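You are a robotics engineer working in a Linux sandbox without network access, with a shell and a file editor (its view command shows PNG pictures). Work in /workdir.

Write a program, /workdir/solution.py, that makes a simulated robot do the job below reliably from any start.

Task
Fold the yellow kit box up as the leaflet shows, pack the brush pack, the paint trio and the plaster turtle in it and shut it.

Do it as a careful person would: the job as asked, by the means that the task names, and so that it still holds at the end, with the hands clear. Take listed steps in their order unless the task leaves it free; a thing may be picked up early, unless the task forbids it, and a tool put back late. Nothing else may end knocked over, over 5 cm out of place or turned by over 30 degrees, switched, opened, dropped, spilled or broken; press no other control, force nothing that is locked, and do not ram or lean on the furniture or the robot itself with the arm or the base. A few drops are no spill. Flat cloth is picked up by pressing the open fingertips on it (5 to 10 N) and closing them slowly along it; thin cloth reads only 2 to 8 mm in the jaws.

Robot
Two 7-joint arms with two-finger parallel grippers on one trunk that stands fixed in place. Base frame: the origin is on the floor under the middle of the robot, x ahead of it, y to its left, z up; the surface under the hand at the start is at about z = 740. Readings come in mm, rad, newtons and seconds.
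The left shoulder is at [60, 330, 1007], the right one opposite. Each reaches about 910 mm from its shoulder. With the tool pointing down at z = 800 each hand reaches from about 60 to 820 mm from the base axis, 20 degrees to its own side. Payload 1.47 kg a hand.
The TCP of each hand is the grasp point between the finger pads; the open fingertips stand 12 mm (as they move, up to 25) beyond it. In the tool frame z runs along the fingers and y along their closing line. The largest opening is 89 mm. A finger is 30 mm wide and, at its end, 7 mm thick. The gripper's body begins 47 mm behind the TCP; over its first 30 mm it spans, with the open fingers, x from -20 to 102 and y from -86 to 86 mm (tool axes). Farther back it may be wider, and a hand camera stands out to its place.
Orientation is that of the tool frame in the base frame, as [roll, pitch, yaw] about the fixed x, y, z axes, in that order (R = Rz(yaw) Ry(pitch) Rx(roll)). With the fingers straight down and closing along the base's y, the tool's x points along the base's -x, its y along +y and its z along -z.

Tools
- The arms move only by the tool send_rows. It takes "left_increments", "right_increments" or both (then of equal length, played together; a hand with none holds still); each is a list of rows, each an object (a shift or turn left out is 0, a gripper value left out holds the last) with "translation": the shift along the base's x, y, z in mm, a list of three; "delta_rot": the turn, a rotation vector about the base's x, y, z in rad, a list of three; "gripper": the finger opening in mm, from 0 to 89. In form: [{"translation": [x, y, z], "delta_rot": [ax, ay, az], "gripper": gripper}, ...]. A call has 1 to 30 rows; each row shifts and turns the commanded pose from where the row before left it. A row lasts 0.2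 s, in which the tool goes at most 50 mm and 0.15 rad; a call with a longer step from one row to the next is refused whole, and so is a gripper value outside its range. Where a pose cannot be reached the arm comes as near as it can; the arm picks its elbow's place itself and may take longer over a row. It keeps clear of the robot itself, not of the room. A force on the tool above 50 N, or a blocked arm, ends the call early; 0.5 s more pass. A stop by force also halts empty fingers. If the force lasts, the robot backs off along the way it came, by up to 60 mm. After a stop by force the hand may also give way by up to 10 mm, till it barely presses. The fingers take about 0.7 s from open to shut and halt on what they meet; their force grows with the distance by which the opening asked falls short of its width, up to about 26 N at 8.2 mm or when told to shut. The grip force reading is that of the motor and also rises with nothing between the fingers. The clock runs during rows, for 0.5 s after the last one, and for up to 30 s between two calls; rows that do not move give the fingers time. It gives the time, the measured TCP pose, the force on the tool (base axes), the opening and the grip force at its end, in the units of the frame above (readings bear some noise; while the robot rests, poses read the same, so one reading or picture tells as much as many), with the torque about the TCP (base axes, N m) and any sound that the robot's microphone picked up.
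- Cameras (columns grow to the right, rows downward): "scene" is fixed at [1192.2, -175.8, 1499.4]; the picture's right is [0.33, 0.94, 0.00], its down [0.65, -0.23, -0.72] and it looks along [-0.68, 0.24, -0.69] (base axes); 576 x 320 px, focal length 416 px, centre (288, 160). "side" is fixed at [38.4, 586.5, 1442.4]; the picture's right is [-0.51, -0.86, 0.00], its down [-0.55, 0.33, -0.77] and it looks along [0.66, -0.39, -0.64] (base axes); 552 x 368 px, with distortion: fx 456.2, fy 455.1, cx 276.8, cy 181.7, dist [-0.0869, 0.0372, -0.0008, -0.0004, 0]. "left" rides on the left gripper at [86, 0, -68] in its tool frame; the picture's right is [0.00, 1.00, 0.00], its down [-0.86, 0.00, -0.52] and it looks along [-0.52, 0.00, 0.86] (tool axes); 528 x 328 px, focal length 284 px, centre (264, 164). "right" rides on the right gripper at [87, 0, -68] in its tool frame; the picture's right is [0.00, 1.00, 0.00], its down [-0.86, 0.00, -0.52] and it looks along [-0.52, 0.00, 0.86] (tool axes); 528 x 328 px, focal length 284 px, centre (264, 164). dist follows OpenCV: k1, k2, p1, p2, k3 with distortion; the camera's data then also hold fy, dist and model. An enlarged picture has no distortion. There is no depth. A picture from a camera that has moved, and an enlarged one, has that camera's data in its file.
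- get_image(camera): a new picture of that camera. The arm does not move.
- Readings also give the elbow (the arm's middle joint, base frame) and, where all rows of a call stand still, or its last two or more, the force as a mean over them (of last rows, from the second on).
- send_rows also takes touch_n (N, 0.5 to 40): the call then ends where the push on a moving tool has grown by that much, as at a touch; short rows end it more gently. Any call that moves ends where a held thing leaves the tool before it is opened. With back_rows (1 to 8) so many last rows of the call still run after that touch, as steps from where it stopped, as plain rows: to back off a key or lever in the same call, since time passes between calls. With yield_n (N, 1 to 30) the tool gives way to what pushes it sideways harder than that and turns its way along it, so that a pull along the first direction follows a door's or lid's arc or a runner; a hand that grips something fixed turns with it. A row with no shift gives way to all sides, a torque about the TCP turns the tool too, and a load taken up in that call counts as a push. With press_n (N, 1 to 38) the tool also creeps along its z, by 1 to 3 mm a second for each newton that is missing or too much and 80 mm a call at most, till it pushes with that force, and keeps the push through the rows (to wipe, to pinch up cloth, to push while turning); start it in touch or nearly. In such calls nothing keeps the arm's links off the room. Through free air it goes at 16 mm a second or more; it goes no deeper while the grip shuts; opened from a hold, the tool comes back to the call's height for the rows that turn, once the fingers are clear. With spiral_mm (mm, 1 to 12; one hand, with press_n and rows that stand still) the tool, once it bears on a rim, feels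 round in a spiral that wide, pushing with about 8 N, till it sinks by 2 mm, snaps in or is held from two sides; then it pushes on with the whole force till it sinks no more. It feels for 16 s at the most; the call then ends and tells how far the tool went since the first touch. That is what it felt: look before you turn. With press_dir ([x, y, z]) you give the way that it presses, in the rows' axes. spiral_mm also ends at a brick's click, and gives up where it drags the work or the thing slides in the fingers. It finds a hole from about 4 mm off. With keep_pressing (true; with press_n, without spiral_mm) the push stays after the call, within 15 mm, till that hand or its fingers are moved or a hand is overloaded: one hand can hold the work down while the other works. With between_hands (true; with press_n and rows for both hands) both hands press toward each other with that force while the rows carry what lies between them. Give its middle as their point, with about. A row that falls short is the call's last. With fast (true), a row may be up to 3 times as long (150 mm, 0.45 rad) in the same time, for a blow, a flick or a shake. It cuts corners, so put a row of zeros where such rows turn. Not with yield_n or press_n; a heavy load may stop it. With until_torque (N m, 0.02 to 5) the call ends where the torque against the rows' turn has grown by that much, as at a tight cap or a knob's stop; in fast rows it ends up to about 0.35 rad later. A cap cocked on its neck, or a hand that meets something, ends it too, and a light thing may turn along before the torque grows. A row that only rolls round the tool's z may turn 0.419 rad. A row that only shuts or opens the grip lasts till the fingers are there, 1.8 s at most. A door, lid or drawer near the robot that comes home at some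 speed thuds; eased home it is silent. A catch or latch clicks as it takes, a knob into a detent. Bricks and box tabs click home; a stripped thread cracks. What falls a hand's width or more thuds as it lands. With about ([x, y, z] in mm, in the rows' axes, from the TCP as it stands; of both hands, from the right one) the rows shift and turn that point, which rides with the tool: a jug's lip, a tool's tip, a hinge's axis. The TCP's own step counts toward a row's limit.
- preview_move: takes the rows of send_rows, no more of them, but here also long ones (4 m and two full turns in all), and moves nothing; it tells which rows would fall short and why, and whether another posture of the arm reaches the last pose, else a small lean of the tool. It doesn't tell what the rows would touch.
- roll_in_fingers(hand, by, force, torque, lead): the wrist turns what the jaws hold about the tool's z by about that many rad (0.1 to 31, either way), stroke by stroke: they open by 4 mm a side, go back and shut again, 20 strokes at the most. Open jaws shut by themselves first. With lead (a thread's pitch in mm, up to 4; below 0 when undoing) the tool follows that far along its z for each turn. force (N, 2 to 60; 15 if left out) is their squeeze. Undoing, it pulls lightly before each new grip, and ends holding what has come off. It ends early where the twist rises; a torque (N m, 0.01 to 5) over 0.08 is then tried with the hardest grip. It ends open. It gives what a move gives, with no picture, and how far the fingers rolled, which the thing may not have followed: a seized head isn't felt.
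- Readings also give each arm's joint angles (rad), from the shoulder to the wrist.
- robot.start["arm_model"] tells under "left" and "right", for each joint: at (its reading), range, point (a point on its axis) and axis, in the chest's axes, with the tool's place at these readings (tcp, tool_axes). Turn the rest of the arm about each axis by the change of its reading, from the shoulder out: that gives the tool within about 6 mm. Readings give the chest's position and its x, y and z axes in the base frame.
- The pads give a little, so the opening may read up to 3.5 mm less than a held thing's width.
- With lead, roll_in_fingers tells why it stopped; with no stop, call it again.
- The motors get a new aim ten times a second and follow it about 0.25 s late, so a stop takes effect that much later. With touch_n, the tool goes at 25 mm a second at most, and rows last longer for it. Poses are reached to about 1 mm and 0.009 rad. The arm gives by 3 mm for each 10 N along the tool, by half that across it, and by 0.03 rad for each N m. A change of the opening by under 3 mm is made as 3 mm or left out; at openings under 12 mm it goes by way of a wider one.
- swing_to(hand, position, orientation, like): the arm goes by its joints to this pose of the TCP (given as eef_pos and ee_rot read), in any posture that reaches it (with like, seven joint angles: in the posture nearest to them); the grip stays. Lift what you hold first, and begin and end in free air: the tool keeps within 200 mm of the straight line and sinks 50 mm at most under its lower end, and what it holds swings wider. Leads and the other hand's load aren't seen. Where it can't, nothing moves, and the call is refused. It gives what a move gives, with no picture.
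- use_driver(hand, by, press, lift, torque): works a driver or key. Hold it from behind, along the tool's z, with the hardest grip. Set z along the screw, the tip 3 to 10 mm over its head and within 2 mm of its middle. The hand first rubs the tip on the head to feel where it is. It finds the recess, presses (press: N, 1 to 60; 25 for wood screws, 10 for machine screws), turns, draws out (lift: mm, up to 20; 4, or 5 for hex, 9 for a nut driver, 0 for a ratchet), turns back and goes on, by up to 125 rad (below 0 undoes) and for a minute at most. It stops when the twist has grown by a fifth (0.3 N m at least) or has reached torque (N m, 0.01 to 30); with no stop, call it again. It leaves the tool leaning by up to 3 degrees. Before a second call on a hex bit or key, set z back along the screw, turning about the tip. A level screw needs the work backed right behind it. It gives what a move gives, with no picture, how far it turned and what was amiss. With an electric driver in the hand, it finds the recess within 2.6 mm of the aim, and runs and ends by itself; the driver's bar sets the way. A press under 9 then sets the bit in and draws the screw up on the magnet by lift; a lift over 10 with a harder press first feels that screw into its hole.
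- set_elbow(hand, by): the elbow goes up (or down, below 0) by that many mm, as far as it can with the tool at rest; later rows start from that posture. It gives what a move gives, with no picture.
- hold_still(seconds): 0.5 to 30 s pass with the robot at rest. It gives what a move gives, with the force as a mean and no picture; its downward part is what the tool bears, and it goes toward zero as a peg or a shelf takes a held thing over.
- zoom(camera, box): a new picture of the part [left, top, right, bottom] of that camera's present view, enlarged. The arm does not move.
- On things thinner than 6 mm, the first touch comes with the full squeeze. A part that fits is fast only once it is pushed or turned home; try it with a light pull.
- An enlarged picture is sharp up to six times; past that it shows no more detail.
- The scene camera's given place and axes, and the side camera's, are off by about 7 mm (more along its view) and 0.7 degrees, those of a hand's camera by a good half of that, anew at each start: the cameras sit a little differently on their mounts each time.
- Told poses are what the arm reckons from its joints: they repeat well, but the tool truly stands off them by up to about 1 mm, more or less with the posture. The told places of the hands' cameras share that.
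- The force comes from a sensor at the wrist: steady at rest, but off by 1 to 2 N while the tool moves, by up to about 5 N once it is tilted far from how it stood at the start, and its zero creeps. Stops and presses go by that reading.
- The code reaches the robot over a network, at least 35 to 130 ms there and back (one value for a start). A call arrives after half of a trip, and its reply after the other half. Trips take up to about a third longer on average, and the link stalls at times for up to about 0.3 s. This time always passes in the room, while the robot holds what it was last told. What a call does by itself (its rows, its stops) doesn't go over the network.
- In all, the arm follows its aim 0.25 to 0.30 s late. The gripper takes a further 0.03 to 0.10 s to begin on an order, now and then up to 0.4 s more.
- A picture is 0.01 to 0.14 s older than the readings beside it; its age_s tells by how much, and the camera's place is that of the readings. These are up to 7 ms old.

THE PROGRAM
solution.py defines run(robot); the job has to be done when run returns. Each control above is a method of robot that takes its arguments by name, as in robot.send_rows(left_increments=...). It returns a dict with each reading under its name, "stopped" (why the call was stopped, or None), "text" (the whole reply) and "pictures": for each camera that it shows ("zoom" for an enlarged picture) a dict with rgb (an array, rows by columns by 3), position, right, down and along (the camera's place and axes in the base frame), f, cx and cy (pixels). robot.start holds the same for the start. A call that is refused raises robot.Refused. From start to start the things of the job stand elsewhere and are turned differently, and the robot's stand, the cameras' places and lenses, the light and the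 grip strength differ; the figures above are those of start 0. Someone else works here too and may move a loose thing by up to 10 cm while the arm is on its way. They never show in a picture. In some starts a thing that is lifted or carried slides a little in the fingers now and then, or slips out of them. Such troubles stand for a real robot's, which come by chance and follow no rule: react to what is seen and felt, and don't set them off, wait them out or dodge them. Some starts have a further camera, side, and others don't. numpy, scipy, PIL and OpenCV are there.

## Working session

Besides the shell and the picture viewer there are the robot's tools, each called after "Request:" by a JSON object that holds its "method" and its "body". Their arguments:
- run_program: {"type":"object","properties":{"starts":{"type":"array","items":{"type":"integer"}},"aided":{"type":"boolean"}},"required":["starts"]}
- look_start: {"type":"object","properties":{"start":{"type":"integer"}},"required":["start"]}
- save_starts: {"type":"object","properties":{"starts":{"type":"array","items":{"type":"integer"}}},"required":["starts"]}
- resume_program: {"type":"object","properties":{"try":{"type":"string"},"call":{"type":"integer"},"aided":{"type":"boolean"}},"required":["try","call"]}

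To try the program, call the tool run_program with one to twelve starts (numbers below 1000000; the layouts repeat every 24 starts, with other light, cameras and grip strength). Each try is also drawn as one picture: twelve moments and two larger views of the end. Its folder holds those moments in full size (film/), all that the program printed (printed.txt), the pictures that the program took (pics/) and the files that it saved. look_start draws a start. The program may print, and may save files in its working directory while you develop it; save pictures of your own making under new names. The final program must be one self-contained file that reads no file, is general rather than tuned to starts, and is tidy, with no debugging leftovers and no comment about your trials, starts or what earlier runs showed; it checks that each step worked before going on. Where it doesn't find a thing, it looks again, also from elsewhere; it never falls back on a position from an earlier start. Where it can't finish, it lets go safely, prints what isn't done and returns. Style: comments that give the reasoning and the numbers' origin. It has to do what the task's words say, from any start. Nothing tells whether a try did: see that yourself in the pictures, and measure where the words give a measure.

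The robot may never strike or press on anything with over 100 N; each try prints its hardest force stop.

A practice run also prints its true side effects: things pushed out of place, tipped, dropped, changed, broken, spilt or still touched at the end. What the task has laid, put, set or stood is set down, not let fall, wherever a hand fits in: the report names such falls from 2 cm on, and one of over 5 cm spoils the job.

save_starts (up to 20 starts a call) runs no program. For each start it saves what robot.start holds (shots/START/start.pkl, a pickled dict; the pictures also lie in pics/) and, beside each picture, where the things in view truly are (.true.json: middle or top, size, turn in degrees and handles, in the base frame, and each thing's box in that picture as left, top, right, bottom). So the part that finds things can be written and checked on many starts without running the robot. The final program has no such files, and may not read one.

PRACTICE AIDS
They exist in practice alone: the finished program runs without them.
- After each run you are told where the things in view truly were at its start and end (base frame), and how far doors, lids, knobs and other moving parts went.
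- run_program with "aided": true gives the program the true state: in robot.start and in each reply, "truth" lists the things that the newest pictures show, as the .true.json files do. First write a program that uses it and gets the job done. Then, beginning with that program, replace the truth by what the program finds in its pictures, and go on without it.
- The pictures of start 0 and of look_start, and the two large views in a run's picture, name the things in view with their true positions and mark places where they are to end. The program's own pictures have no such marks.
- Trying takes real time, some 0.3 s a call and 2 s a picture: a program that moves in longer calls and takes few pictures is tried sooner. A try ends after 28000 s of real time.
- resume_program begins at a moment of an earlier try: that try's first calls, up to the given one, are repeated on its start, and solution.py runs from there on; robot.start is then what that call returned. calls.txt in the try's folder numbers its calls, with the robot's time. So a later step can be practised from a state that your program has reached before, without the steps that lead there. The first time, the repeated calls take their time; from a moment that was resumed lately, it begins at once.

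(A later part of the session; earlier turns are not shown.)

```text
truly, parts that move: yellow kit box right front ear turns from 90 (shut) to 0 (open) degrees: -0 at the start, -32.6 to 159.1 on the way, 89.5 at the end; yellow kit box right outer wall turns from 90 (shut) to 0 (open) degrees: -0 at the start, -2.5 to 90.5 on the way, 89.6 at the end; yellow kit box right wall top turns from 90 (shut) to 0 (open) degrees: -0 at the start, -0.4 to 101.4 on the way, 89.2 at the end; yellow kit box front wall turns from 90 (shut) to 0 (open) degrees: 0 at the start, 0 to 154.5 on the way, 89.1 at the end; yellow kit box right inner wall turns from 90 (shut) to 0 (open) degrees: -0 at the start, -0 to 105.4 on the way, 91 at the end; yellow kit box right back ear turns from 90 (shut) to 0 (open) degrees: 0 at the start, -38.6 to 161.7 on the way, 89.5 at the end; yellow kit box back wall turns from 90 (shut) to 0 (open) degrees: -0 at the start, -0.1 to 155.4 on the way, 91.4 at the end; yellow kit box right lid wing turns from 90 (shut) to 0 (open) degrees: 0 at the start, 0 to 157.6 on the way, 88.4 at the end
The brush pack is not in the fingers any more; looking for it.
The box is folded, packed and shut.

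start 255: the program ran to its end; ended at 750 s after 404 calls; force stops 0; side effects: none; picture: runs/072_start255/film.png
truly, at the start (base frame, mm): yellow kit box middle [558.0, 35.0, 741.0], turned -55.0 degrees; brush pack middle [681.0, -233.0, 748.0], turned 141.0 degrees; yellow kit box inside top [561.0, 38.0, 742.0], turned -55.0 degrees; paint trio middle [439.0, -193.0, 749.0], turned 19.0 degrees; plaster turtle middle [676.0, 311.0, 749.0], turned 130.0 degrees; yellow kit box right front ear middle [559.0, -101.0, 741.0], turned to -0.0 degrees (shut 90.0, open 0.0); yellow kit box front wall middle [493.0, -11.0, 741.0], turned to 0.0 degrees (shut 90.0, open 0.0); yellow kit box left wall top middle [471.0, 157.0, 741.0], turned to 0.0 degrees (shut 90.0, open 0.0); yellow kit box left inner wall middle [454.0, 181.0, 741.0], turned to 0.0 degrees (shut 90.0, open 0.0); yellow kit box left outer wall middle [489.0, 132.0, 741.0], turned to -0.0 degrees (shut 90.0, open 0.0); yellow kit box left front ear middle [430.0, 80.0, 741.0], turned to -0.0 degrees (shut 90.0, open 0.0); yellow kit box right wall top middle [645.0, -86.0, 741.0], turned to 0.0 degrees (shut 90.0, open 0.0); yellow kit box right outer wall middle [627.0, -62.0, 741.0], turned to -0.0 degrees (shut 90.0, open 0.0); yellow kit box right inner wall middle [662.0, -111.0, 741.0], turned to 0.0 degrees (shut 90.0, open 0.0); yellow kit box left back ear middle [557.0, 171.0, 741.0], turned to 0.0 degrees (shut 90.0, open 0.0); yellow kit box back wall middle [623.0, 82.0, 741.0], turned to -0.0 degrees (shut 90.0, open 0.0)
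truly, at the end (base frame, mm): yellow kit box middle [487.0, -1.0, 741.0], turned 89.0 degrees; brush pack middle [510.0, 13.0, 750.0], turned 89.0 degrees; yellow kit box inside top [483.0, -1.0, 742.0], turned 89.0 degrees; paint trio middle [477.0, -58.0, 751.0], turned -7.0 degrees; plaster turtle middle [465.0, 14.0, 751.0], turned 178.0 degrees; yellow kit box left wall top middle [486.0, -90.0, 797.0], turned to 93.5 degrees (shut 90.0, open 0.0); yellow kit box right wall top middle [488.0, 87.0, 797.0], turned to 90.5 degrees (shut 90.0, open 0.0); yellow kit box left outer wall middle [486.0, -92.0, 769.0], turned to 89.5 degrees (shut 90.0, open 0.0); yellow kit box left back ear middle [457.0, -90.0, 767.0], turned to 89.5 degrees (shut 90.0, open 0.0); yellow kit box right back ear middle [459.0, 88.0, 767.0], turned to 89.5 degrees (shut 90.0, open 0.0); yellow kit box left inner wall middle [486.0, -87.0, 769.0], turned to 86.2 degrees (shut 90.0, open 0.0); yellow kit box right outer wall middle [488.0, 90.0, 769.0], turned to 89.6 degrees (shut 90.0, open 0.0); yellow kit box left lid wing middle [487.0, -84.0, 774.0], turned to 90.2 degrees (shut 90.0, open 0.0); yellow kit box right inner wall middle [488.0, 85.0, 769.0], turned to 89.7 degrees (shut 90.0, open 0.0); yellow kit box left front ear middle [516.0, -90.0, 768.0], turned to 89.5 degrees (shut 90.0, open 0.0); yellow kit box right lid wing middle [489.0, 81.0, 774.0], turned to 90.9 degrees (shut 90.0, open 0.0)
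truly, parts that move: yellow kit box right front ear turns from 90 (shut) to 0 (open) degrees: -0 at the start, -27.6 to 161.8 on the way, 89.5 at the end; yellow kit box front wall turns from 90 (shut) to 0 (open) degrees: 0 at the start, 0 to 153.3 on the way, 89.1 at the end; yellow kit box left wall top turns from 90 (shut) to 0 (open) degrees: 0 at the start, -2.4 to 100.1 on the way, 93.5 at the end; yellow kit box left inner wall turns from 90 (shut) to 0 (open) degrees: 0 at the start, 0 to 105.7 on the way, 86.2 at the end; yellow kit box left outer wall turns from 90 (shut) to 0 (open) degrees: -0 at the start, -0.1 to 90.5 on the way, 89.5 at the end; yellow kit box left front ear turns from 90 (shut) to 0 (open) degrees: -0 at the start, -27.6 to 157.6 on the way, 89.5 at the end; yellow kit box right wall top turns from 90 (shut) to 0 (open) degrees: 0 at the start, -4.4 to 101.7 on the way, 90.5 at the end; yellow kit box right outer wall turns from 90 (shut) to 0 (open) degrees: -0 at the start, -0.1 to 90.5 on the way, 89.6 at the end
The box is folded, packed and shut.

start 256: the program ran to its end; ended at 731 s after 405 calls; force stops 0; side effects: none; picture: runs/072_start256/film.png
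truly, at the start (base frame, mm): yellow kit box middle [406.0, -30.0, 741.0], turned -116.0 degrees; brush pack middle [619.0, -242.0, 748.0], turned 68.0 degrees; yellow kit box inside top [410.0, -32.0, 742.0], turned -116.0 degrees; paint trio middle [474.0, -299.0, 749.0], turned -92.0 degrees; plaster turtle middle [383.0, 315.0, 749.0], turned -20.0 degrees; yellow kit box left wall top middle [473.0, 104.0, 741.0], turned to 0.0 degrees (shut 90.0, open 0.0); yellow kit box left outer wall middle [459.0, 77.0, 741.0], turned to -0.0 degrees (shut 90.0, open 0.0); yellow kit box left inner wall middle [486.0, 130.0, 741.0], turned to 0.0 degrees (shut 90.0, open 0.0); yellow kit box left front ear middle [386.0, 104.0, 741.0], turned to -0.0 degrees (shut 90.0, open 0.0); yellow kit box left back ear middle [526.0, 35.0, 741.0], turned to 0.0 degrees (shut 90.0, open 0.0); yellow kit box front wall middle [335.0, 5.0, 741.0], turned to 0.0 degrees (shut 90.0, open 0.0); yellow kit box back wall middle [478.0, -66.0, 741.0], turned to -0.0 degrees (shut 90.0, open 0.0); yellow kit box left lid wing middle [596.0, -9.0, 741.0], turned to 0.0 degrees (shut 90.0, open 0.0); yellow kit box lid middle [549.0, -101.0, 741.0], turned to -0.0 degrees (shut 90.0, open 0.0); yellow kit box right inner wall middle [327.0, -190.0, 741.0], turned to 0.0 degrees (shut 90.0, open 0.0); yellow kit box right back ear middle [427.0, -164.0, 741.0], turned to 0.0 degrees (shut 90.0, open 0.0)
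truly, at the end (base frame, mm): yellow kit box middle [441.0, -1.0, 741.0], turned 90.0 degrees; brush pack middle [464.0, 16.0, 750.0], turned 91.0 degrees; yellow kit box inside top [437.0, -2.0, 742.0], turned 90.0 degrees; paint trio middle [430.0, -54.0, 751.0], turned -5.0 degrees; plaster turtle middle [422.0, 13.0, 751.0], turned 180.0 degrees; yellow kit box left wall top middle [441.0, -90.0, 797.0], turned to 89.9 degrees (shut 90.0, open 0.0); yellow kit box right wall top middle [440.0, 87.0, 797.0], turned to 90.1 degrees (shut 90.0, open 0.0); yellow kit box left outer wall middle [441.0, -93.0, 769.0], turned to 89.5 degrees (shut 90.0, open 0.0); yellow kit box right outer wall middle [440.0, 90.0, 769.0], turned to 89.6 degrees (shut 90.0, open 0.0); yellow kit box left back ear middle [412.0, -90.0, 767.0], turned to 89.5 degrees (shut 90.0, open 0.0); yellow kit box left inner wall middle [441.0, -88.0, 770.0], turned to 89.9 degrees (shut 90.0, open 0.0); yellow kit box left lid wing middle [441.0, -84.0, 774.0], turned to 91.1 degrees (shut 90.0, open 0.0); yellow kit box left front ear middle [471.0, -90.0, 768.0], turned to 89.5 degrees (shut 90.0, open 0.0); yellow kit box right inner wall middle [440.0, 85.0, 770.0], turned to 90.1 degrees (shut 90.0, open 0.0); yellow kit box right back ear middle [411.0, 87.0, 767.0], turned to 89.5 degrees (shut 90.0, open 0.0); yellow kit box right lid wing middle [441.0, 81.0, 774.0], turned to 90.4 degrees (shut 90.0, open 0.0)
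truly, parts that move: yellow kit box left wall top turns from 90 (shut) to 0 (open) degrees: 0 at the start, -4.5 to 100.7 on the way, 89.9 at the end; yellow kit box left outer wall turns from 90 (shut) to 0 (open) degrees: -0 at the start, -0.1 to 90.5 on the way, 89.5 at the end; yellow kit box left inner wall turns from 90 (shut) to 0 (open) degrees: 0 at the start, 0 to 104.3 on the way, 89.9 at the end; yellow kit box left front ear turns from 90 (shut) to 0 (open) degrees: -0 at the start, -35.6 to 159.5 on the way, 89.5 at the end; yellow kit box left back ear turns from 90 (shut) to 0 (open) degrees: 0 at the start, -37.4 to 159.6 on the way, 89.5 at the end; yellow kit box front wall turns from 90 (shut) to 0 (open) degrees: 0 at the start, 0 to 155.2 on the way, 89.1 at the end; yellow kit box back wall turns from 90 (shut) to 0 (open) degrees: -0 at the start, -0.1 to 155.2 on the way, 91.4 at the end; yellow kit box left lid wing turns from 90 (shut) to 0 (open) degrees: 0 at the start, -1.9 to 159.9 on the way, 91.1 at the end
The box is folded, packed and shut.

start 257: the program ran to its end; ended at 657 s after 354 calls; force stops 0; side effects: none; picture: runs/072_start257/film.png
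truly, at the start (base frame, mm): yellow kit box middle [646.0, -32.0, 741.0], turned 113.0 degrees; brush pack middle [734.0, -356.0, 748.0], turned -97.0 degrees; yellow kit box inside top [643.0, -33.0, 742.0], turned 113.0 degrees; paint trio middle [621.0, -321.0, 749.0], turned 135.0 degrees; plaster turtle middle [585.0, 272.0, 749.0], turned 16.0 degrees; yellow kit box right back ear middle [531.0, 40.0, 741.0], turned to 0.0 degrees (shut 90.0, open 0.0); yellow kit box right lid wing middle [459.0, 1.0, 741.0], turned to 0.0 degrees (shut 90.0, open 0.0); yellow kit box right inner wall middle [577.0, 133.0, 741.0], turned to 0.0 degrees (shut 90.0, open 0.0); yellow kit box right wall top middle [588.0, 106.0, 741.0], turned to 0.0 degrees (shut 90.0, open 0.0); yellow kit box right outer wall middle [600.0, 78.0, 741.0], turned to -0.0 degrees (shut 90.0, open 0.0); yellow kit box lid middle [500.0, -94.0, 741.0], turned to -0.0 degrees (shut 90.0, open 0.0); yellow kit box back wall middle [573.0, -63.0, 741.0], turned to -0.0 degrees (shut 90.0, open 0.0); yellow kit box right front ear middle [675.0, 101.0, 741.0], turned to -0.0 degrees (shut 90.0, open 0.0); yellow kit box tuck flap middle [430.0, -123.0, 741.0], turned to -0.0 degrees (shut 90.0, open 0.0); yellow kit box left lid wing middle [539.0, -189.0, 741.0], turned to 0.0 degrees (shut 90.0, open 0.0); yellow kit box front wall middle [720.0, -1.0, 741.0], turned to 0.0 degrees (shut 90.0, open 0.0)
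truly, at the end (base frame, mm): yellow kit box middle [509.0, -4.0, 741.0], turned 91.0 degrees; brush pack middle [533.0, 8.0, 750.0], turned -89.0 degrees; yellow kit box inside top [505.0, -4.0, 742.0], turned 91.0 degrees; paint trio middle [500.0, -60.0, 751.0], turned 174.0 degrees; plaster turtle middle [487.0, 11.0, 751.0], turned -179.0 degrees; yellow kit box left wall top middle [510.0, -93.0, 797.0], turned to 91.0 degrees (shut 90.0, open 0.0); yellow kit box right wall top middle [508.0, 84.0, 797.0], turned to 89.6 degrees (shut 90.0, open 0.0); yellow kit box left back ear middle [482.0, -93.0, 767.0], turned to 89.5 degrees (shut 90.0, open 0.0); yellow kit box left outer wall middle [511.0, -95.0, 769.0], turned to 89.5 degrees (shut 90.0, open 0.0); yellow kit box left inner wall middle [510.0, -90.0, 769.0], turned to 88.7 degrees (shut 90.0, open 0.0); yellow kit box left lid wing middle [511.0, -86.0, 774.0], turned to 92.9 degrees (shut 90.0, open 0.0); yellow kit box right back ear middle [480.0, 84.0, 767.0], turned to 89.5 degrees (shut 90.0, open 0.0); yellow kit box right outer wall middle [508.0, 87.0, 769.0], turned to 89.6 degrees (shut 90.0, open 0.0); yellow kit box right inner wall middle [508.0, 82.0, 770.0], turned to 90.5 degrees (shut 90.0, open 0.0); yellow kit box right lid wing middle [509.0, 79.0, 774.0], turned to 88.9 degrees (shut 90.0, open 0.0); yellow kit box left front ear middle [540.0, -93.0, 768.0], turned to 89.5 degrees (shut 90.0, open 0.0)
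truly, parts that move: yellow kit box right back ear turns from 90 (shut) to 0 (open) degrees: 0 at the start, -37.7 to 157.4 on the way, 89.5 at the end; yellow kit box right lid wing turns from 90 (shut) to 0 (open) degrees: 0 at the start, -0.4 to 157.1 on the way, 88.9 at the end; yellow kit box right inner wall turns from 90 (shut) to 0 (open) degrees: 0 at the start, 0 to 106 on the way, 90.5 at the end; yellow kit box right wall top turns from 90 (shut) to 0 (open) degrees: 0 at the start, -1.7 to 100.1 on the way, 89.6 at the end; yellow kit box right outer wall turns from 90 (shut) to 0 (open) degrees: -0 at the start, -0.7 to 90.5 on the way, 89.6 at the end; yellow kit box lid turns from 90 (shut) to 0 (open) degrees: -0 at the start, -3.3 to 91.1 on the way, 91.1 at the end; yellow kit box back wall turns from 90 (shut) to 0 (open) degrees: -0 at the start, -0.1 to 155.3 on the way, 91.3 at the end; yellow kit box right front ear turns from 90 (shut) to 0 (open) degrees: -0 at the start, -34.1 to 159.1 on the way, 89.5 at the end
The box is folded, packed and shut.

start 258: the program ran to its end; ended at 714 s after 375 calls; force stops 0; side effects: none; picture: runs/072_start258/film.png
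truly, at the start (base frame, mm): yellow kit box middle [637.0, 67.0, 741.0], turned 53.0 degrees; brush pack middle [663.0, -201.0, 748.0], turned -61.0 degrees; yellow kit box inside top [634.0, 69.0, 742.0], turned 53.0 degrees; paint trio middle [591.0, -231.0, 749.0], turned 81.0 degrees; plaster turtle middle [504.0, 350.0, 749.0], turned -128.0 degrees; yellow kit box tuck flap middle [450.0, 209.0, 741.0], turned to -0.0 degrees (shut 90.0, open 0.0); yellow kit box lid middle [510.0, 163.0, 741.0], turned to -0.0 degrees (shut 90.0, open 0.0); yellow kit box right lid wing middle [572.0, 246.0, 741.0], turned to 0.0 degrees (shut 90.0, open 0.0); yellow kit box back wall middle [573.0, 115.0, 741.0], turned to -0.0 degrees (shut 90.0, open 0.0); yellow kit box left lid wing middle [447.0, 82.0, 741.0], turned to 0.0 degrees (shut 90.0, open 0.0); yellow kit box right back ear middle [642.0, 202.0, 741.0], turned to 0.0 degrees (shut 90.0, open 0.0); yellow kit box left back ear middle [507.0, 26.0, 741.0], turned to 0.0 degrees (shut 90.0, open 0.0); yellow kit box left inner wall middle [528.0, -76.0, 741.0], turned to 0.0 degrees (shut 90.0, open 0.0); yellow kit box right outer wall middle [709.0, 161.0, 741.0], turned to -0.0 degrees (shut 90.0, open 0.0); yellow kit box left wall top middle [546.0, -52.0, 741.0], turned to 0.0 degrees (shut 90.0, open 0.0); yellow kit box right wall top middle [727.0, 185.0, 741.0], turned to 0.0 degrees (shut 90.0, open 0.0)
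truly, at the end (base frame, mm): yellow kit box middle [488.0, 0.0, 741.0], turned 90.0 degrees; brush pack middle [510.0, 18.0, 750.0], turned -91.0 degrees; yellow kit box inside top [484.0, 0.0, 742.0], turned 90.0 degrees; paint trio middle [476.0, -56.0, 751.0], turned 173.0 degrees; plaster turtle middle [465.0, 17.0, 751.0], turned 180.0 degrees; yellow kit box left wall top middle [488.0, -89.0, 797.0], turned to 89.7 degrees (shut 90.0, open 0.0); yellow kit box right wall top middle [487.0, 88.0, 797.0], turned to 90.6 degrees (shut 90.0, open 0.0); yellow kit box left back ear middle [459.0, -89.0, 767.0], turned to 89.5 degrees (shut 90.0, open 0.0); yellow kit box left outer wall middle [488.0, -91.0, 769.0], turned to 89.5 degrees (shut 90.0, open 0.0); yellow kit box right outer wall middle [487.0, 91.0, 769.0], turned to 89.5 degrees (shut 90.0, open 0.0); yellow kit box left inner wall middle [488.0, -86.0, 770.0], turned to 89.9 degrees (shut 90.0, open 0.0); yellow kit box right inner wall middle [487.0, 86.0, 769.0], turned to 89.5 degrees (shut 90.0, open 0.0); yellow kit box left lid wing middle [489.0, -83.0, 774.0], turned to 90.7 degrees (shut 90.0, open 0.0); yellow kit box right lid wing middle [488.0, 82.0, 774.0], turned to 89.2 degrees (shut 90.0, open 0.0); yellow kit box left front ear middle [518.0, -89.0, 768.0], turned to 89.5 degrees (shut 90.0, open 0.0); yellow kit box right front ear middle [517.0, 88.0, 768.0], turned to 89.5 degrees (shut 90.0, open 0.0)
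truly, parts that move: yellow kit box tuck flap turns from 90 (shut) to 0 (open) degrees: -0 at the start, -27 to 134.8 on the way, 88.6 at the end; yellow kit box lid turns from 90 (shut) to 0 (open) degrees: -0 at the start, -2.7 to 91 on the way, 91 at the end; yellow kit box right lid wing turns from 90 (shut) to 0 (open) degrees: 0 at the start, -0.2 to 156.7 on the way, 89.2 at the end; yellow kit box back wall turns from 90 (shut) to 0 (open) degrees: -0 at the start, -0.1 to 155.3 on the way, 91.4 at the end; yellow kit box left lid wing turns from 90 (shut) to 0 (open) degrees: 0 at the start, -1 to 158.6 on the way, 90.7 at the end; yellow kit box right back ear turns from 90 (shut) to 0 (open) degrees: 0 at the start, -37.9 to 157.7 on the way, 89.5 at the end; yellow kit box left back ear turns from 90 (shut) to 0 (open) degrees: 0 at the start, -37.9 to 158.2 on the way, 89.5 at the end; yellow kit box left inner wall turns from 90 (shut) to 0 (open) degrees: 0 at the start, 0 to 102.6 on the way, 89.9 at the end
The box is folded, packed and shut.

start 259: the program ran to its end; ended at 675 s after 381 calls; force stops 0; side effects: none; picture: runs/072_start259/film.png
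truly, at the start (base frame, mm): yellow kit box middle [578.0, -49.0, 741.0], turned 65.0 degrees; brush pack middle [733.0, -271.0, 748.0], turned -142.0 degrees; yellow kit box inside top [574.0, -47.0, 742.0], turned 65.0 degrees; paint trio middle [587.0, -420.0, 749.0], turned 29.0 degrees; plaster turtle middle [469.0, 231.0, 749.0], turned 105.0 degrees; yellow kit box left inner wall middle [503.0, -212.0, 741.0], turned to 0.0 degrees (shut 90.0, open 0.0); yellow kit box left front ear middle [603.0, -182.0, 741.0], turned to -0.0 degrees (shut 90.0, open 0.0); yellow kit box left wall top middle [516.0, -185.0, 741.0], turned to 0.0 degrees (shut 90.0, open 0.0); yellow kit box right lid wing middle [475.0, 112.0, 741.0], turned to 0.0 degrees (shut 90.0, open 0.0); yellow kit box lid middle [433.0, 17.0, 741.0], turned to -0.0 degrees (shut 90.0, open 0.0); yellow kit box left outer wall middle [528.0, -157.0, 741.0], turned to -0.0 degrees (shut 90.0, open 0.0); yellow kit box tuck flap middle [364.0, 49.0, 741.0], turned to -0.0 degrees (shut 90.0, open 0.0); yellow kit box right back ear middle [553.0, 85.0, 741.0], turned to 0.0 degrees (shut 90.0, open 0.0); yellow kit box back wall middle [505.0, -15.0, 741.0], turned to -0.0 degrees (shut 90.0, open 0.0); yellow kit box left lid wing middle [389.0, -76.0, 741.0], turned to 0.0 degrees (shut 90.0, open 0.0); yellow kit box right outer wall middle [627.0, 59.0, 741.0], turned to -0.0 degrees (shut 90.0, open 0.0)
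truly, at the end (base frame, mm): yellow kit box middle [488.0, -1.0, 741.0], turned 89.0 degrees; brush pack middle [511.0, 16.0, 750.0], turned 89.0 degrees; yellow kit box inside top [484.0, -1.0, 742.0], turned 89.0 degrees; paint trio middle [477.0, -53.0, 751.0], turned -6.0 degrees; plaster turtle middle [467.0, 13.0, 751.0], turned 179.0 degrees; yellow kit box left wall top middle [487.0, -89.0, 797.0], turned to 90.6 degrees (shut 90.0, open 0.0); yellow kit box right wall top middle [490.0, 88.0, 797.0], turned to 88.7 degrees (shut 90.0, open 0.0); yellow kit box left outer wall middle [487.0, -92.0, 769.0], turned to 89.5 degrees (shut 90.0, open 0.0); yellow kit box left back ear middle [459.0, -89.0, 767.0], turned to 89.5 degrees (shut 90.0, open 0.0); yellow kit box right back ear middle [461.0, 88.0, 767.0], turned to 89.5 degrees (shut 90.0, open 0.0); yellow kit box right outer wall middle [490.0, 90.0, 769.0], turned to 89.6 degrees (shut 90.0, open 0.0); yellow kit box left inner wall middle [487.0, -87.0, 769.0], turned to 89.2 degrees (shut 90.0, open 0.0); yellow kit box left lid wing middle [488.0, -83.0, 774.0], turned to 90.3 degrees (shut 90.0, open 0.0); yellow kit box right inner wall middle [490.0, 86.0, 770.0], turned to 91.5 degrees (shut 90.0, open 0.0); yellow kit box right lid wing middle [490.0, 82.0, 774.0], turned to 90.3 degrees (shut 90.0, open 0.0); yellow kit box left front ear middle [517.0, -90.0, 768.0], turned to 89.5 degrees (shut 90.0, open 0.0)
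truly, parts that move: yellow kit box left inner wall turns from 90 (shut) to 0 (open) degrees: 0 at the start, 0 to 98.6 on the way, 89.2 at the end; yellow kit box left front ear turns from 90 (shut) to 0 (open) degrees: -0 at the start, -27.8 to 159 on the way, 89.5 at the end; yellow kit box left wall top turns from 90 (shut) to 0 (open) degrees: 0 at the start, -1 to 102.1 on the way, 90.6 at the end; yellow kit box right lid wing turns from 90 (shut) to 0 (open) degrees: 0 at the start, -0.4 to 159.2 on the way, 90.3 at the end; yellow kit box lid turns from 90 (shut) to 0 (open) degrees: -0 at the start, -3.2 to 91.1 on the way, 91 at the end; yellow kit box left outer wall turns from 90 (shut) to 0 (open) degrees: -0 at the start, -0.1 to 90.5 on the way, 89.5 at the end; yellow kit box tuck flap turns from 90 (shut) to 0 (open) degrees: -0 at the start, -27.9 to 132.2 on the way, 88.6 at the end; yellow kit box right back ear turns from 90 (shut) to 0 (open) degrees: 0 at the start, -39.8 to 159.5 on the way, 89.5 at the end
The plaster turtle is not in the fingers any more; looking for it.
The box is folded, packed and shut.

start 260: the program ran to its end; ended at 718 s after 391 calls; force stops 0; side effects: none; picture: runs/072_start260/film.png
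truly, at the start (base frame, mm): yellow kit box middle [599.0, -18.0, 741.0], turned -26.0 degrees; brush pack middle [604.0, -223.0, 748.0], turned 16.0 degrees; yellow kit box inside top [601.0, -14.0, 742.0], turned -26.0 degrees; paint trio middle [767.0, -219.0, 749.0], turned -16.0 degrees; plaster turtle middle [680.0, 388.0, 749.0], turned 76.0 degrees; yellow kit box left front ear middle [465.0, -41.0, 741.0], turned to -0.0 degrees (shut 90.0, open 0.0); yellow kit box left inner wall middle [437.0, 59.0, 741.0], turned to 0.0 degrees (shut 90.0, open 0.0); yellow kit box left wall top middle [464.0, 46.0, 741.0], turned to 0.0 degrees (shut 90.0, open 0.0); yellow kit box front wall middle [564.0, -90.0, 741.0], turned to 0.0 degrees (shut 90.0, open 0.0); yellow kit box left outer wall middle [491.0, 33.0, 741.0], turned to -0.0 degrees (shut 90.0, open 0.0); yellow kit box left back ear middle [532.0, 101.0, 741.0], turned to 0.0 degrees (shut 90.0, open 0.0); yellow kit box left lid wing middle [575.0, 171.0, 741.0], turned to 0.0 degrees (shut 90.0, open 0.0); yellow kit box right front ear middle [665.0, -136.0, 741.0], turned to -0.0 degrees (shut 90.0, open 0.0); yellow kit box back wall middle [633.0, 54.0, 741.0], turned to -0.0 degrees (shut 90.0, open 0.0); yellow kit box right outer wall middle [706.0, -69.0, 741.0], turned to -0.0 degrees (shut 90.0, open 0.0); yellow kit box lid middle [667.0, 126.0, 741.0], turned to -0.0 degrees (shut 90.0, open 0.0)
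truly, at the end (base frame, mm): yellow kit box middle [493.0, -2.0, 741.0], turned 90.0 degrees; brush pack middle [516.0, 16.0, 750.0], turned -90.0 degrees; yellow kit box inside top [489.0, -2.0, 742.0], turned 90.0 degrees; paint trio middle [482.0, -54.0, 751.0], turned -6.0 degrees; plaster turtle middle [471.0, 15.0, 751.0], turned 180.0 degrees; yellow kit box left wall top middle [493.0, -91.0, 797.0], turned to 89.6 degrees (shut 90.0, open 0.0); yellow kit box right wall top middle [493.0, 87.0, 797.0], turned to 88.9 degrees (shut 90.0, open 0.0); yellow kit box left back ear middle [464.0, -91.0, 767.0], turned to 89.5 degrees (shut 90.0, open 0.0); yellow kit box left outer wall middle [493.0, -93.0, 769.0], turned to 89.5 degrees (shut 90.0, open 0.0); yellow kit box right back ear middle [464.0, 87.0, 767.0], turned to 89.5 degrees (shut 90.0, open 0.0); yellow kit box right outer wall middle [493.0, 89.0, 769.0], turned to 89.6 degrees (shut 90.0, open 0.0); yellow kit box left inner wall middle [493.0, -88.0, 770.0], turned to 90.1 degrees (shut 90.0, open 0.0); yellow kit box left lid wing middle [494.0, -84.0, 774.0], turned to 89.9 degrees (shut 90.0, open 0.0); yellow kit box right inner wall middle [493.0, 84.0, 770.0], turned to 91.3 degrees (shut 90.0, open 0.0); yellow kit box right lid wing middle [493.0, 81.0, 774.0], turned to 89.3 degrees (shut 90.0, open 0.0); yellow kit box left front ear middle [523.0, -90.0, 768.0], turned to 89.5 degrees (shut 90.0, open 0.0)
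truly, parts that move: yellow kit box left front ear turns from 90 (shut) to 0 (open) degrees: -0 at the start, -27.7 to 160.3 on the way, 89.5 at the end; yellow kit box left inner wall turns from 90 (shut) to 0 (open) degrees: 0 at the start, 0 to 104.3 on the way, 90.1 at the end; yellow kit box left wall top turns from 90 (shut) to 0 (open) degrees: 0 at the start, -2.6 to 101.6 on the way, 89.6 at the end; yellow kit box front wall turns from 90 (shut) to 0 (open) degrees: 0 at the start, 0 to 153.3 on the way, 89.1 at the end; yellow kit box left outer wall turns from 90 (shut) to 0 (open) degrees: -0 at the start, -0.1 to 90.5 on the way, 89.5 at the end; yellow kit box left back ear turns from 90 (shut) to 0 (open) degrees: 0 at the start, -40.9 to 160.2 on the way, 89.5 at the end; yellow kit box left lid wing turns from 90 (shut) to 0 (open) degrees: 0 at the start, -4.4 to 158.2 on the way, 89.9 at the end; yellow kit box right front ear turns from 90 (shut) to 0 (open) degrees: -0 at the start, -27.7 to 161.2 on the way, 89.5 at the end
The box is folded, packed and shut.

start 261: the program ran to its end; ended at 715 s after 396 calls; force stops 0; side effects: none; picture: runs/072_start261/film.png
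truly, at the start (base frame, mm): yellow kit box middle [532.0, -1.0, 741.0], turned 167.0 degrees; brush pack middle [658.0, -302.0, 748.0], turned 59.0 degrees; yellow kit box inside top [531.0, -5.0, 742.0], turned 167.0 degrees; paint trio middle [429.0, -290.0, 749.0], turned -41.0 degrees; plaster turtle middle [410.0, 228.0, 749.0], turned 47.0 degrees; yellow kit box right front ear middle [442.0, 101.0, 741.0], turned to -0.0 degrees (shut 90.0, open 0.0); yellow kit box right outer wall middle [416.0, 26.0, 741.0], turned to -0.0 degrees (shut 90.0, open 0.0); yellow kit box right wall top middle [387.0, 33.0, 741.0], turned to 0.0 degrees (shut 90.0, open 0.0); yellow kit box front wall middle [550.0, 77.0, 741.0], turned to 0.0 degrees (shut 90.0, open 0.0); yellow kit box right inner wall middle [357.0, 40.0, 741.0], turned to 0.0 degrees (shut 90.0, open 0.0); yellow kit box tuck flap middle [478.0, -229.0, 741.0], turned to -0.0 degrees (shut 90.0, open 0.0); yellow kit box right lid wing middle [395.0, -133.0, 741.0], turned to 0.0 degrees (shut 90.0, open 0.0); yellow kit box lid middle [495.0, -156.0, 741.0], turned to -0.0 degrees (shut 90.0, open 0.0); yellow kit box right back ear middle [406.0, -52.0, 741.0], turned to 0.0 degrees (shut 90.0, open 0.0); yellow kit box back wall middle [514.0, -79.0, 741.0], turned to -0.0 degrees (shut 90.0, open 0.0); yellow kit box left lid wing middle [596.0, -180.0, 741.0], turned to 0.0 degrees (shut 90.0, open 0.0)
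truly, at the end (base frame, mm): yellow kit box middle [486.0, 1.0, 741.0], turned 89.0 degrees; brush pack middle [509.0, 18.0, 750.0], turned 90.0 degrees; yellow kit box inside top [482.0, 1.0, 742.0], turned 89.0 degrees; paint trio middle [476.0, -53.0, 751.0], turned -8.0 degrees; plaster turtle middle [465.0, 20.0, 751.0], turned 179.0 degrees; yellow kit box left wall top middle [485.0, -88.0, 797.0], turned to 91.6 degrees (shut 90.0, open 0.0); yellow kit box right wall top middle [487.0, 89.0, 797.0], turned to 89.8 degrees (shut 90.0, open 0.0); yellow kit box left outer wall middle [485.0, -90.0, 769.0], turned to 89.5 degrees (shut 90.0, open 0.0); yellow kit box left back ear middle [456.0, -88.0, 767.0], turned to 89.5 degrees (shut 90.0, open 0.0); yellow kit box right back ear middle [459.0, 90.0, 767.0], turned to 89.5 degrees (shut 90.0, open 0.0); yellow kit box right outer wall middle [487.0, 92.0, 769.0], turned to 89.6 degrees (shut 90.0, open 0.0); yellow kit box left inner wall middle [485.0, -86.0, 769.0], turned to 88.1 degrees (shut 90.0, open 0.0); yellow kit box left lid wing middle [486.0, -81.0, 774.0], turned to 91.7 degrees (shut 90.0, open 0.0); yellow kit box right inner wall middle [487.0, 87.0, 770.0], turned to 90.4 degrees (shut 90.0, open 0.0); yellow kit box right lid wing middle [488.0, 83.0, 774.0], turned to 88.8 degrees (shut 90.0, open 0.0); yellow kit box left front ear middle [515.0, -88.0, 768.0], turned to 89.5 degrees (shut 90.0, open 0.0)
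truly, parts that move: yellow kit box right front ear turns from 90 (shut) to 0 (open) degrees: -0 at the start, -29.6 to 160 on the way, 89.5 at the end; yellow kit box right outer wall turns from 90 (shut) to 0 (open) degrees: -0 at the start, -0.3 to 90.5 on the way, 89.6 at the end; yellow kit box right wall top turns from 90 (shut) to 0 (open) degrees: 0 at the start, -1.9 to 100.9 on the way, 89.8 at the end; yellow kit box front wall turns from 90 (shut) to 0 (open) degrees: 0 at the start, 0 to 153.8 on the way, 89.1 at the end; yellow kit box right inner wall turns from 90 (shut) to 0 (open) degrees: 0 at the start, 0 to 104.4 on the way, 90.4 at the end; yellow kit box tuck flap turns from 90 (shut) to 0 (open) degrees: -0 at the start, -27.4 to 134 on the way, 88.6 at the end; yellow kit box right lid wing turns from 90 (shut) to 0 (open) degrees: 0 at the start, -0.9 to 157.7 on the way, 88.8 at the end; yellow kit box lid turns from 90 (shut) to 0 (open) degrees: -0 at the start, -3.5 to 91.1 on the way, 91 at the end
The box is folded, packed and shut.

start 262: the program ran to its end; ended at 745 s after 407 calls; force stops 0; side effects: none; picture: runs/072_start262/film.png
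truly, at the start (base frame, mm): yellow kit box middle [626.0, -76.0, 741.0], turned -71.0 degrees; brush pack middle [650.0, -423.0, 748.0], turned -122.0 degrees; yellow kit box inside top [630.0, -75.0, 742.0], turned -71.0 degrees; paint trio middle [504.0, -266.0, 749.0], turned -59.0 degrees; plaster turtle middle [587.0, 248.0, 749.0], turned -142.0 degrees; yellow kit box left inner wall middle [568.0, 94.0, 741.0], turned to 0.0 degrees (shut 90.0, open 0.0); yellow kit box left front ear middle [516.0, 4.0, 741.0], turned to -0.0 degrees (shut 90.0, open 0.0); yellow kit box left wall top middle [578.0, 65.0, 741.0], turned to 0.0 degrees (shut 90.0, open 0.0); yellow kit box left outer wall middle [588.0, 37.0, 741.0], turned to -0.0 degrees (shut 90.0, open 0.0); yellow kit box left back ear middle [664.0, 54.0, 741.0], turned to 0.0 degrees (shut 90.0, open 0.0); yellow kit box front wall middle [550.0, -102.0, 741.0], turned to 0.0 degrees (shut 90.0, open 0.0); yellow kit box left lid wing middle [745.0, 73.0, 741.0], turned to 0.0 degrees (shut 90.0, open 0.0); yellow kit box back wall middle [702.0, -50.0, 741.0], turned to -0.0 degrees (shut 90.0, open 0.0); yellow kit box right front ear middle [587.0, -206.0, 741.0], turned to -0.0 degrees (shut 90.0, open 0.0); yellow kit box lid middle [776.0, -25.0, 741.0], turned to -0.0 degrees (shut 90.0, open 0.0); yellow kit box right outer wall middle [664.0, -189.0, 741.0], turned to -0.0 degrees (shut 90.0, open 0.0)
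truly, at the end (base frame, mm): yellow kit box middle [500.0, 3.0, 741.0], turned 90.0 degrees; brush pack middle [523.0, 22.0, 750.0], turned -90.0 degrees; yellow kit box inside top [496.0, 3.0, 742.0], turned 90.0 degrees; paint trio middle [490.0, -51.0, 751.0], turned -5.0 degrees; plaster turtle middle [477.0, 18.0, 751.0], turned -179.0 degrees; yellow kit box right wall top middle [499.0, 92.0, 797.0], turned to 92.6 degrees (shut 90.0, open 0.0); yellow kit box left wall top middle [501.0, -86.0, 797.0], turned to 89.8 degrees (shut 90.0, open 0.0); yellow kit box right back ear middle [470.0, 91.0, 767.0], turned to 89.5 degrees (shut 90.0, open 0.0); yellow kit box right outer wall middle [499.0, 94.0, 769.0], turned to 89.6 degrees (shut 90.0, open 0.0); yellow kit box left back ear middle [472.0, -86.0, 767.0], turned to 89.5 degrees (shut 90.0, open 0.0); yellow kit box left outer wall middle [501.0, -88.0, 769.0], turned to 89.5 degrees (shut 90.0, open 0.0); yellow kit box right lid wing middle [500.0, 86.0, 774.0], turned to 88.1 degrees (shut 90.0, open 0.0); yellow kit box right inner wall middle [499.0, 89.0, 769.0], turned to 87.6 degrees (shut 90.0, open 0.0); yellow kit box left inner wall middle [501.0, -83.0, 770.0], turned to 89.9 degrees (shut 90.0, open 0.0); yellow kit box left lid wing middle [501.0, -80.0, 774.0], turned to 89.9 degrees (shut 90.0, open 0.0); yellow kit box right front ear middle [529.0, 92.0, 768.0], turned to 89.5 degrees (shut 90.0, open 0.0)
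truly, parts that move: yellow kit box left inner wall turns from 90 (shut) to 0 (open) degrees: 0 at the start, 0 to 105.4 on the way, 89.9 at the end; yellow kit box left front ear turns from 90 (shut) to 0 (open) degrees: -0 at the start, -28.3 to 159.5 on the way, 89.5 at the end; yellow kit box left wall top turns from 90 (shut) to 0 (open) degrees: 0 at the start, -2.3 to 102.4 on the way, 89.8 at the end; yellow kit box left outer wall turns from 90 (shut) to 0 (open) degrees: -0 at the start, -0.1 to 90.5 on the way, 89.5 at the end; yellow kit box left back ear turns from 90 (shut) to 0 (open) degrees: 0 at the start, -38.5 to 160 on the way, 89.5 at the end; yellow kit box front wall turns from 90 (shut) to 0 (open) degrees: 0 at the start, 0 to 153.5 on the way, 89.1 at the end; yellow kit box left lid wing turns from 90 (shut) to 0 (open) degrees: 0 at the start, -4.6 to 157.8 on the way, 89.9 at the end; yellow kit box back wall turns from 90 (shut) to 0 (open) degrees: -0 at the start, -0.1 to 155.4 on the way, 91.4 at the end
The box is folded, packed and shut.

start 263: the program ran to its end; ended at 736 s after 401 calls; force stops 0; side effects: none; picture: runs/072_start263/film.png
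truly, at the start (base frame, mm): yellow kit box middle [612.0, -47.0, 741.0], turned 144.0 degrees; brush pack middle [702.0, -435.0, 748.0], turned -61.0 degrees; yellow kit box inside top [609.0, -50.0, 742.0], turned 144.0 degrees; paint trio middle [781.0, -272.0, 749.0], turned 64.0 degrees; plaster turtle middle [587.0, 356.0, 749.0], turned 35.0 degrees; yellow kit box right inner wall middle [467.0, 59.0, 741.0], turned to 0.0 degrees (shut 90.0, open 0.0); yellow kit box right wall top middle [491.0, 41.0, 741.0], turned to 0.0 degrees (shut 90.0, open 0.0); yellow kit box right outer wall middle [516.0, 24.0, 741.0], turned to -0.0 degrees (shut 90.0, open 0.0); yellow kit box right front ear middle [568.0, 82.0, 741.0], turned to -0.0 degrees (shut 90.0, open 0.0); yellow kit box right back ear middle [476.0, -44.0, 741.0], turned to 0.0 degrees (shut 90.0, open 0.0); yellow kit box tuck flap middle [473.0, -236.0, 741.0], turned to -0.0 degrees (shut 90.0, open 0.0); yellow kit box right lid wing middle [434.0, -115.0, 741.0], turned to 0.0 degrees (shut 90.0, open 0.0); yellow kit box front wall middle [659.0, 17.0, 741.0], turned to 0.0 degrees (shut 90.0, open 0.0); yellow kit box back wall middle [564.0, -111.0, 741.0], turned to -0.0 degrees (shut 90.0, open 0.0); yellow kit box lid middle [518.0, -175.0, 741.0], turned to -0.0 degrees (shut 90.0, open 0.0); yellow kit box left lid wing middle [600.0, -237.0, 741.0], turned to 0.0 degrees (shut 90.0, open 0.0)
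truly, at the end (base frame, mm): yellow kit box middle [483.0, 0.0, 741.0], turned 91.0 degrees; brush pack middle [506.0, 16.0, 750.0], turned -90.0 degrees; yellow kit box inside top [479.0, 0.0, 742.0], turned 91.0 degrees; paint trio middle [474.0, -54.0, 751.0], turned 175.0 degrees; plaster turtle middle [461.0, 14.0, 751.0], turned -178.0 degrees; yellow kit box left wall top middle [484.0, -89.0, 797.0], turned to 88.9 degrees (shut 90.0, open 0.0); yellow kit box right wall top middle [482.0, 89.0, 797.0], turned to 89.4 degrees (shut 90.0, open 0.0); yellow kit box left outer wall middle [484.0, -91.0, 769.0], turned to 89.5 degrees (shut 90.0, open 0.0); yellow kit box left back ear middle [455.0, -89.0, 767.0], turned to 89.5 degrees (shut 90.0, open 0.0); yellow kit box right outer wall middle [482.0, 91.0, 769.0], turned to 89.6 degrees (shut 90.0, open 0.0); yellow kit box right back ear middle [454.0, 88.0, 767.0], turned to 89.5 degrees (shut 90.0, open 0.0); yellow kit box left inner wall middle [484.0, -86.0, 770.0], turned to 90.8 degrees (shut 90.0, open 0.0); yellow kit box right inner wall middle [482.0, 86.0, 770.0], turned to 90.8 degrees (shut 90.0, open 0.0); yellow kit box right lid wing middle [483.0, 83.0, 774.0], turned to 88.6 degrees (shut 90.0, open 0.0); yellow kit box left lid wing middle [485.0, -82.0, 774.0], turned to 92.2 degrees (shut 90.0, open 0.0); yellow kit box right front ear middle [512.0, 89.0, 768.0], turned to 89.5 degrees (shut 90.0, open 0.0)
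truly, parts that move: yellow kit box right inner wall turns from 90 (shut) to 0 (open) degrees: 0 at the start, 0 to 103.2 on the way, 90.8 at the end; yellow kit box right wall top turns from 90 (shut) to 0 (open) degrees: 0 at the start, -4.8 to 100.1 on the way, 89.4 at the end; yellow kit box right outer wall turns from 90 (shut) to 0 (open) degrees: -0 at the start, -0.4 to 90.5 on the way, 89.6 at the end; yellow kit box right front ear turns from 90 (shut) to 0 (open) degrees: -0 at the start, -28.9 to 160.9 on the way, 89.5 at the end; yellow kit box right back ear turns from 90 (shut) to 0 (open) degrees: 0 at the start, -34.4 to 158.6 on the way, 89.5 at the end; yellow kit box tuck flap turns from 90 (shut) to 0 (open) degrees: -0 at the start, -27 to 134.3 on the way, 88.6 at the end; yellow kit box right lid wing turns from 90 (shut) to 0 (open) degrees: 0 at the start, -0.2 to 156.1 on the way, 88.6 at the end; yellow kit box front wall turns from 90 (shut) to 0 (open) degrees: 0 at the start, 0 to 153.6 on the way, 89.1 at the end
The box is folded, packed and shut.
```

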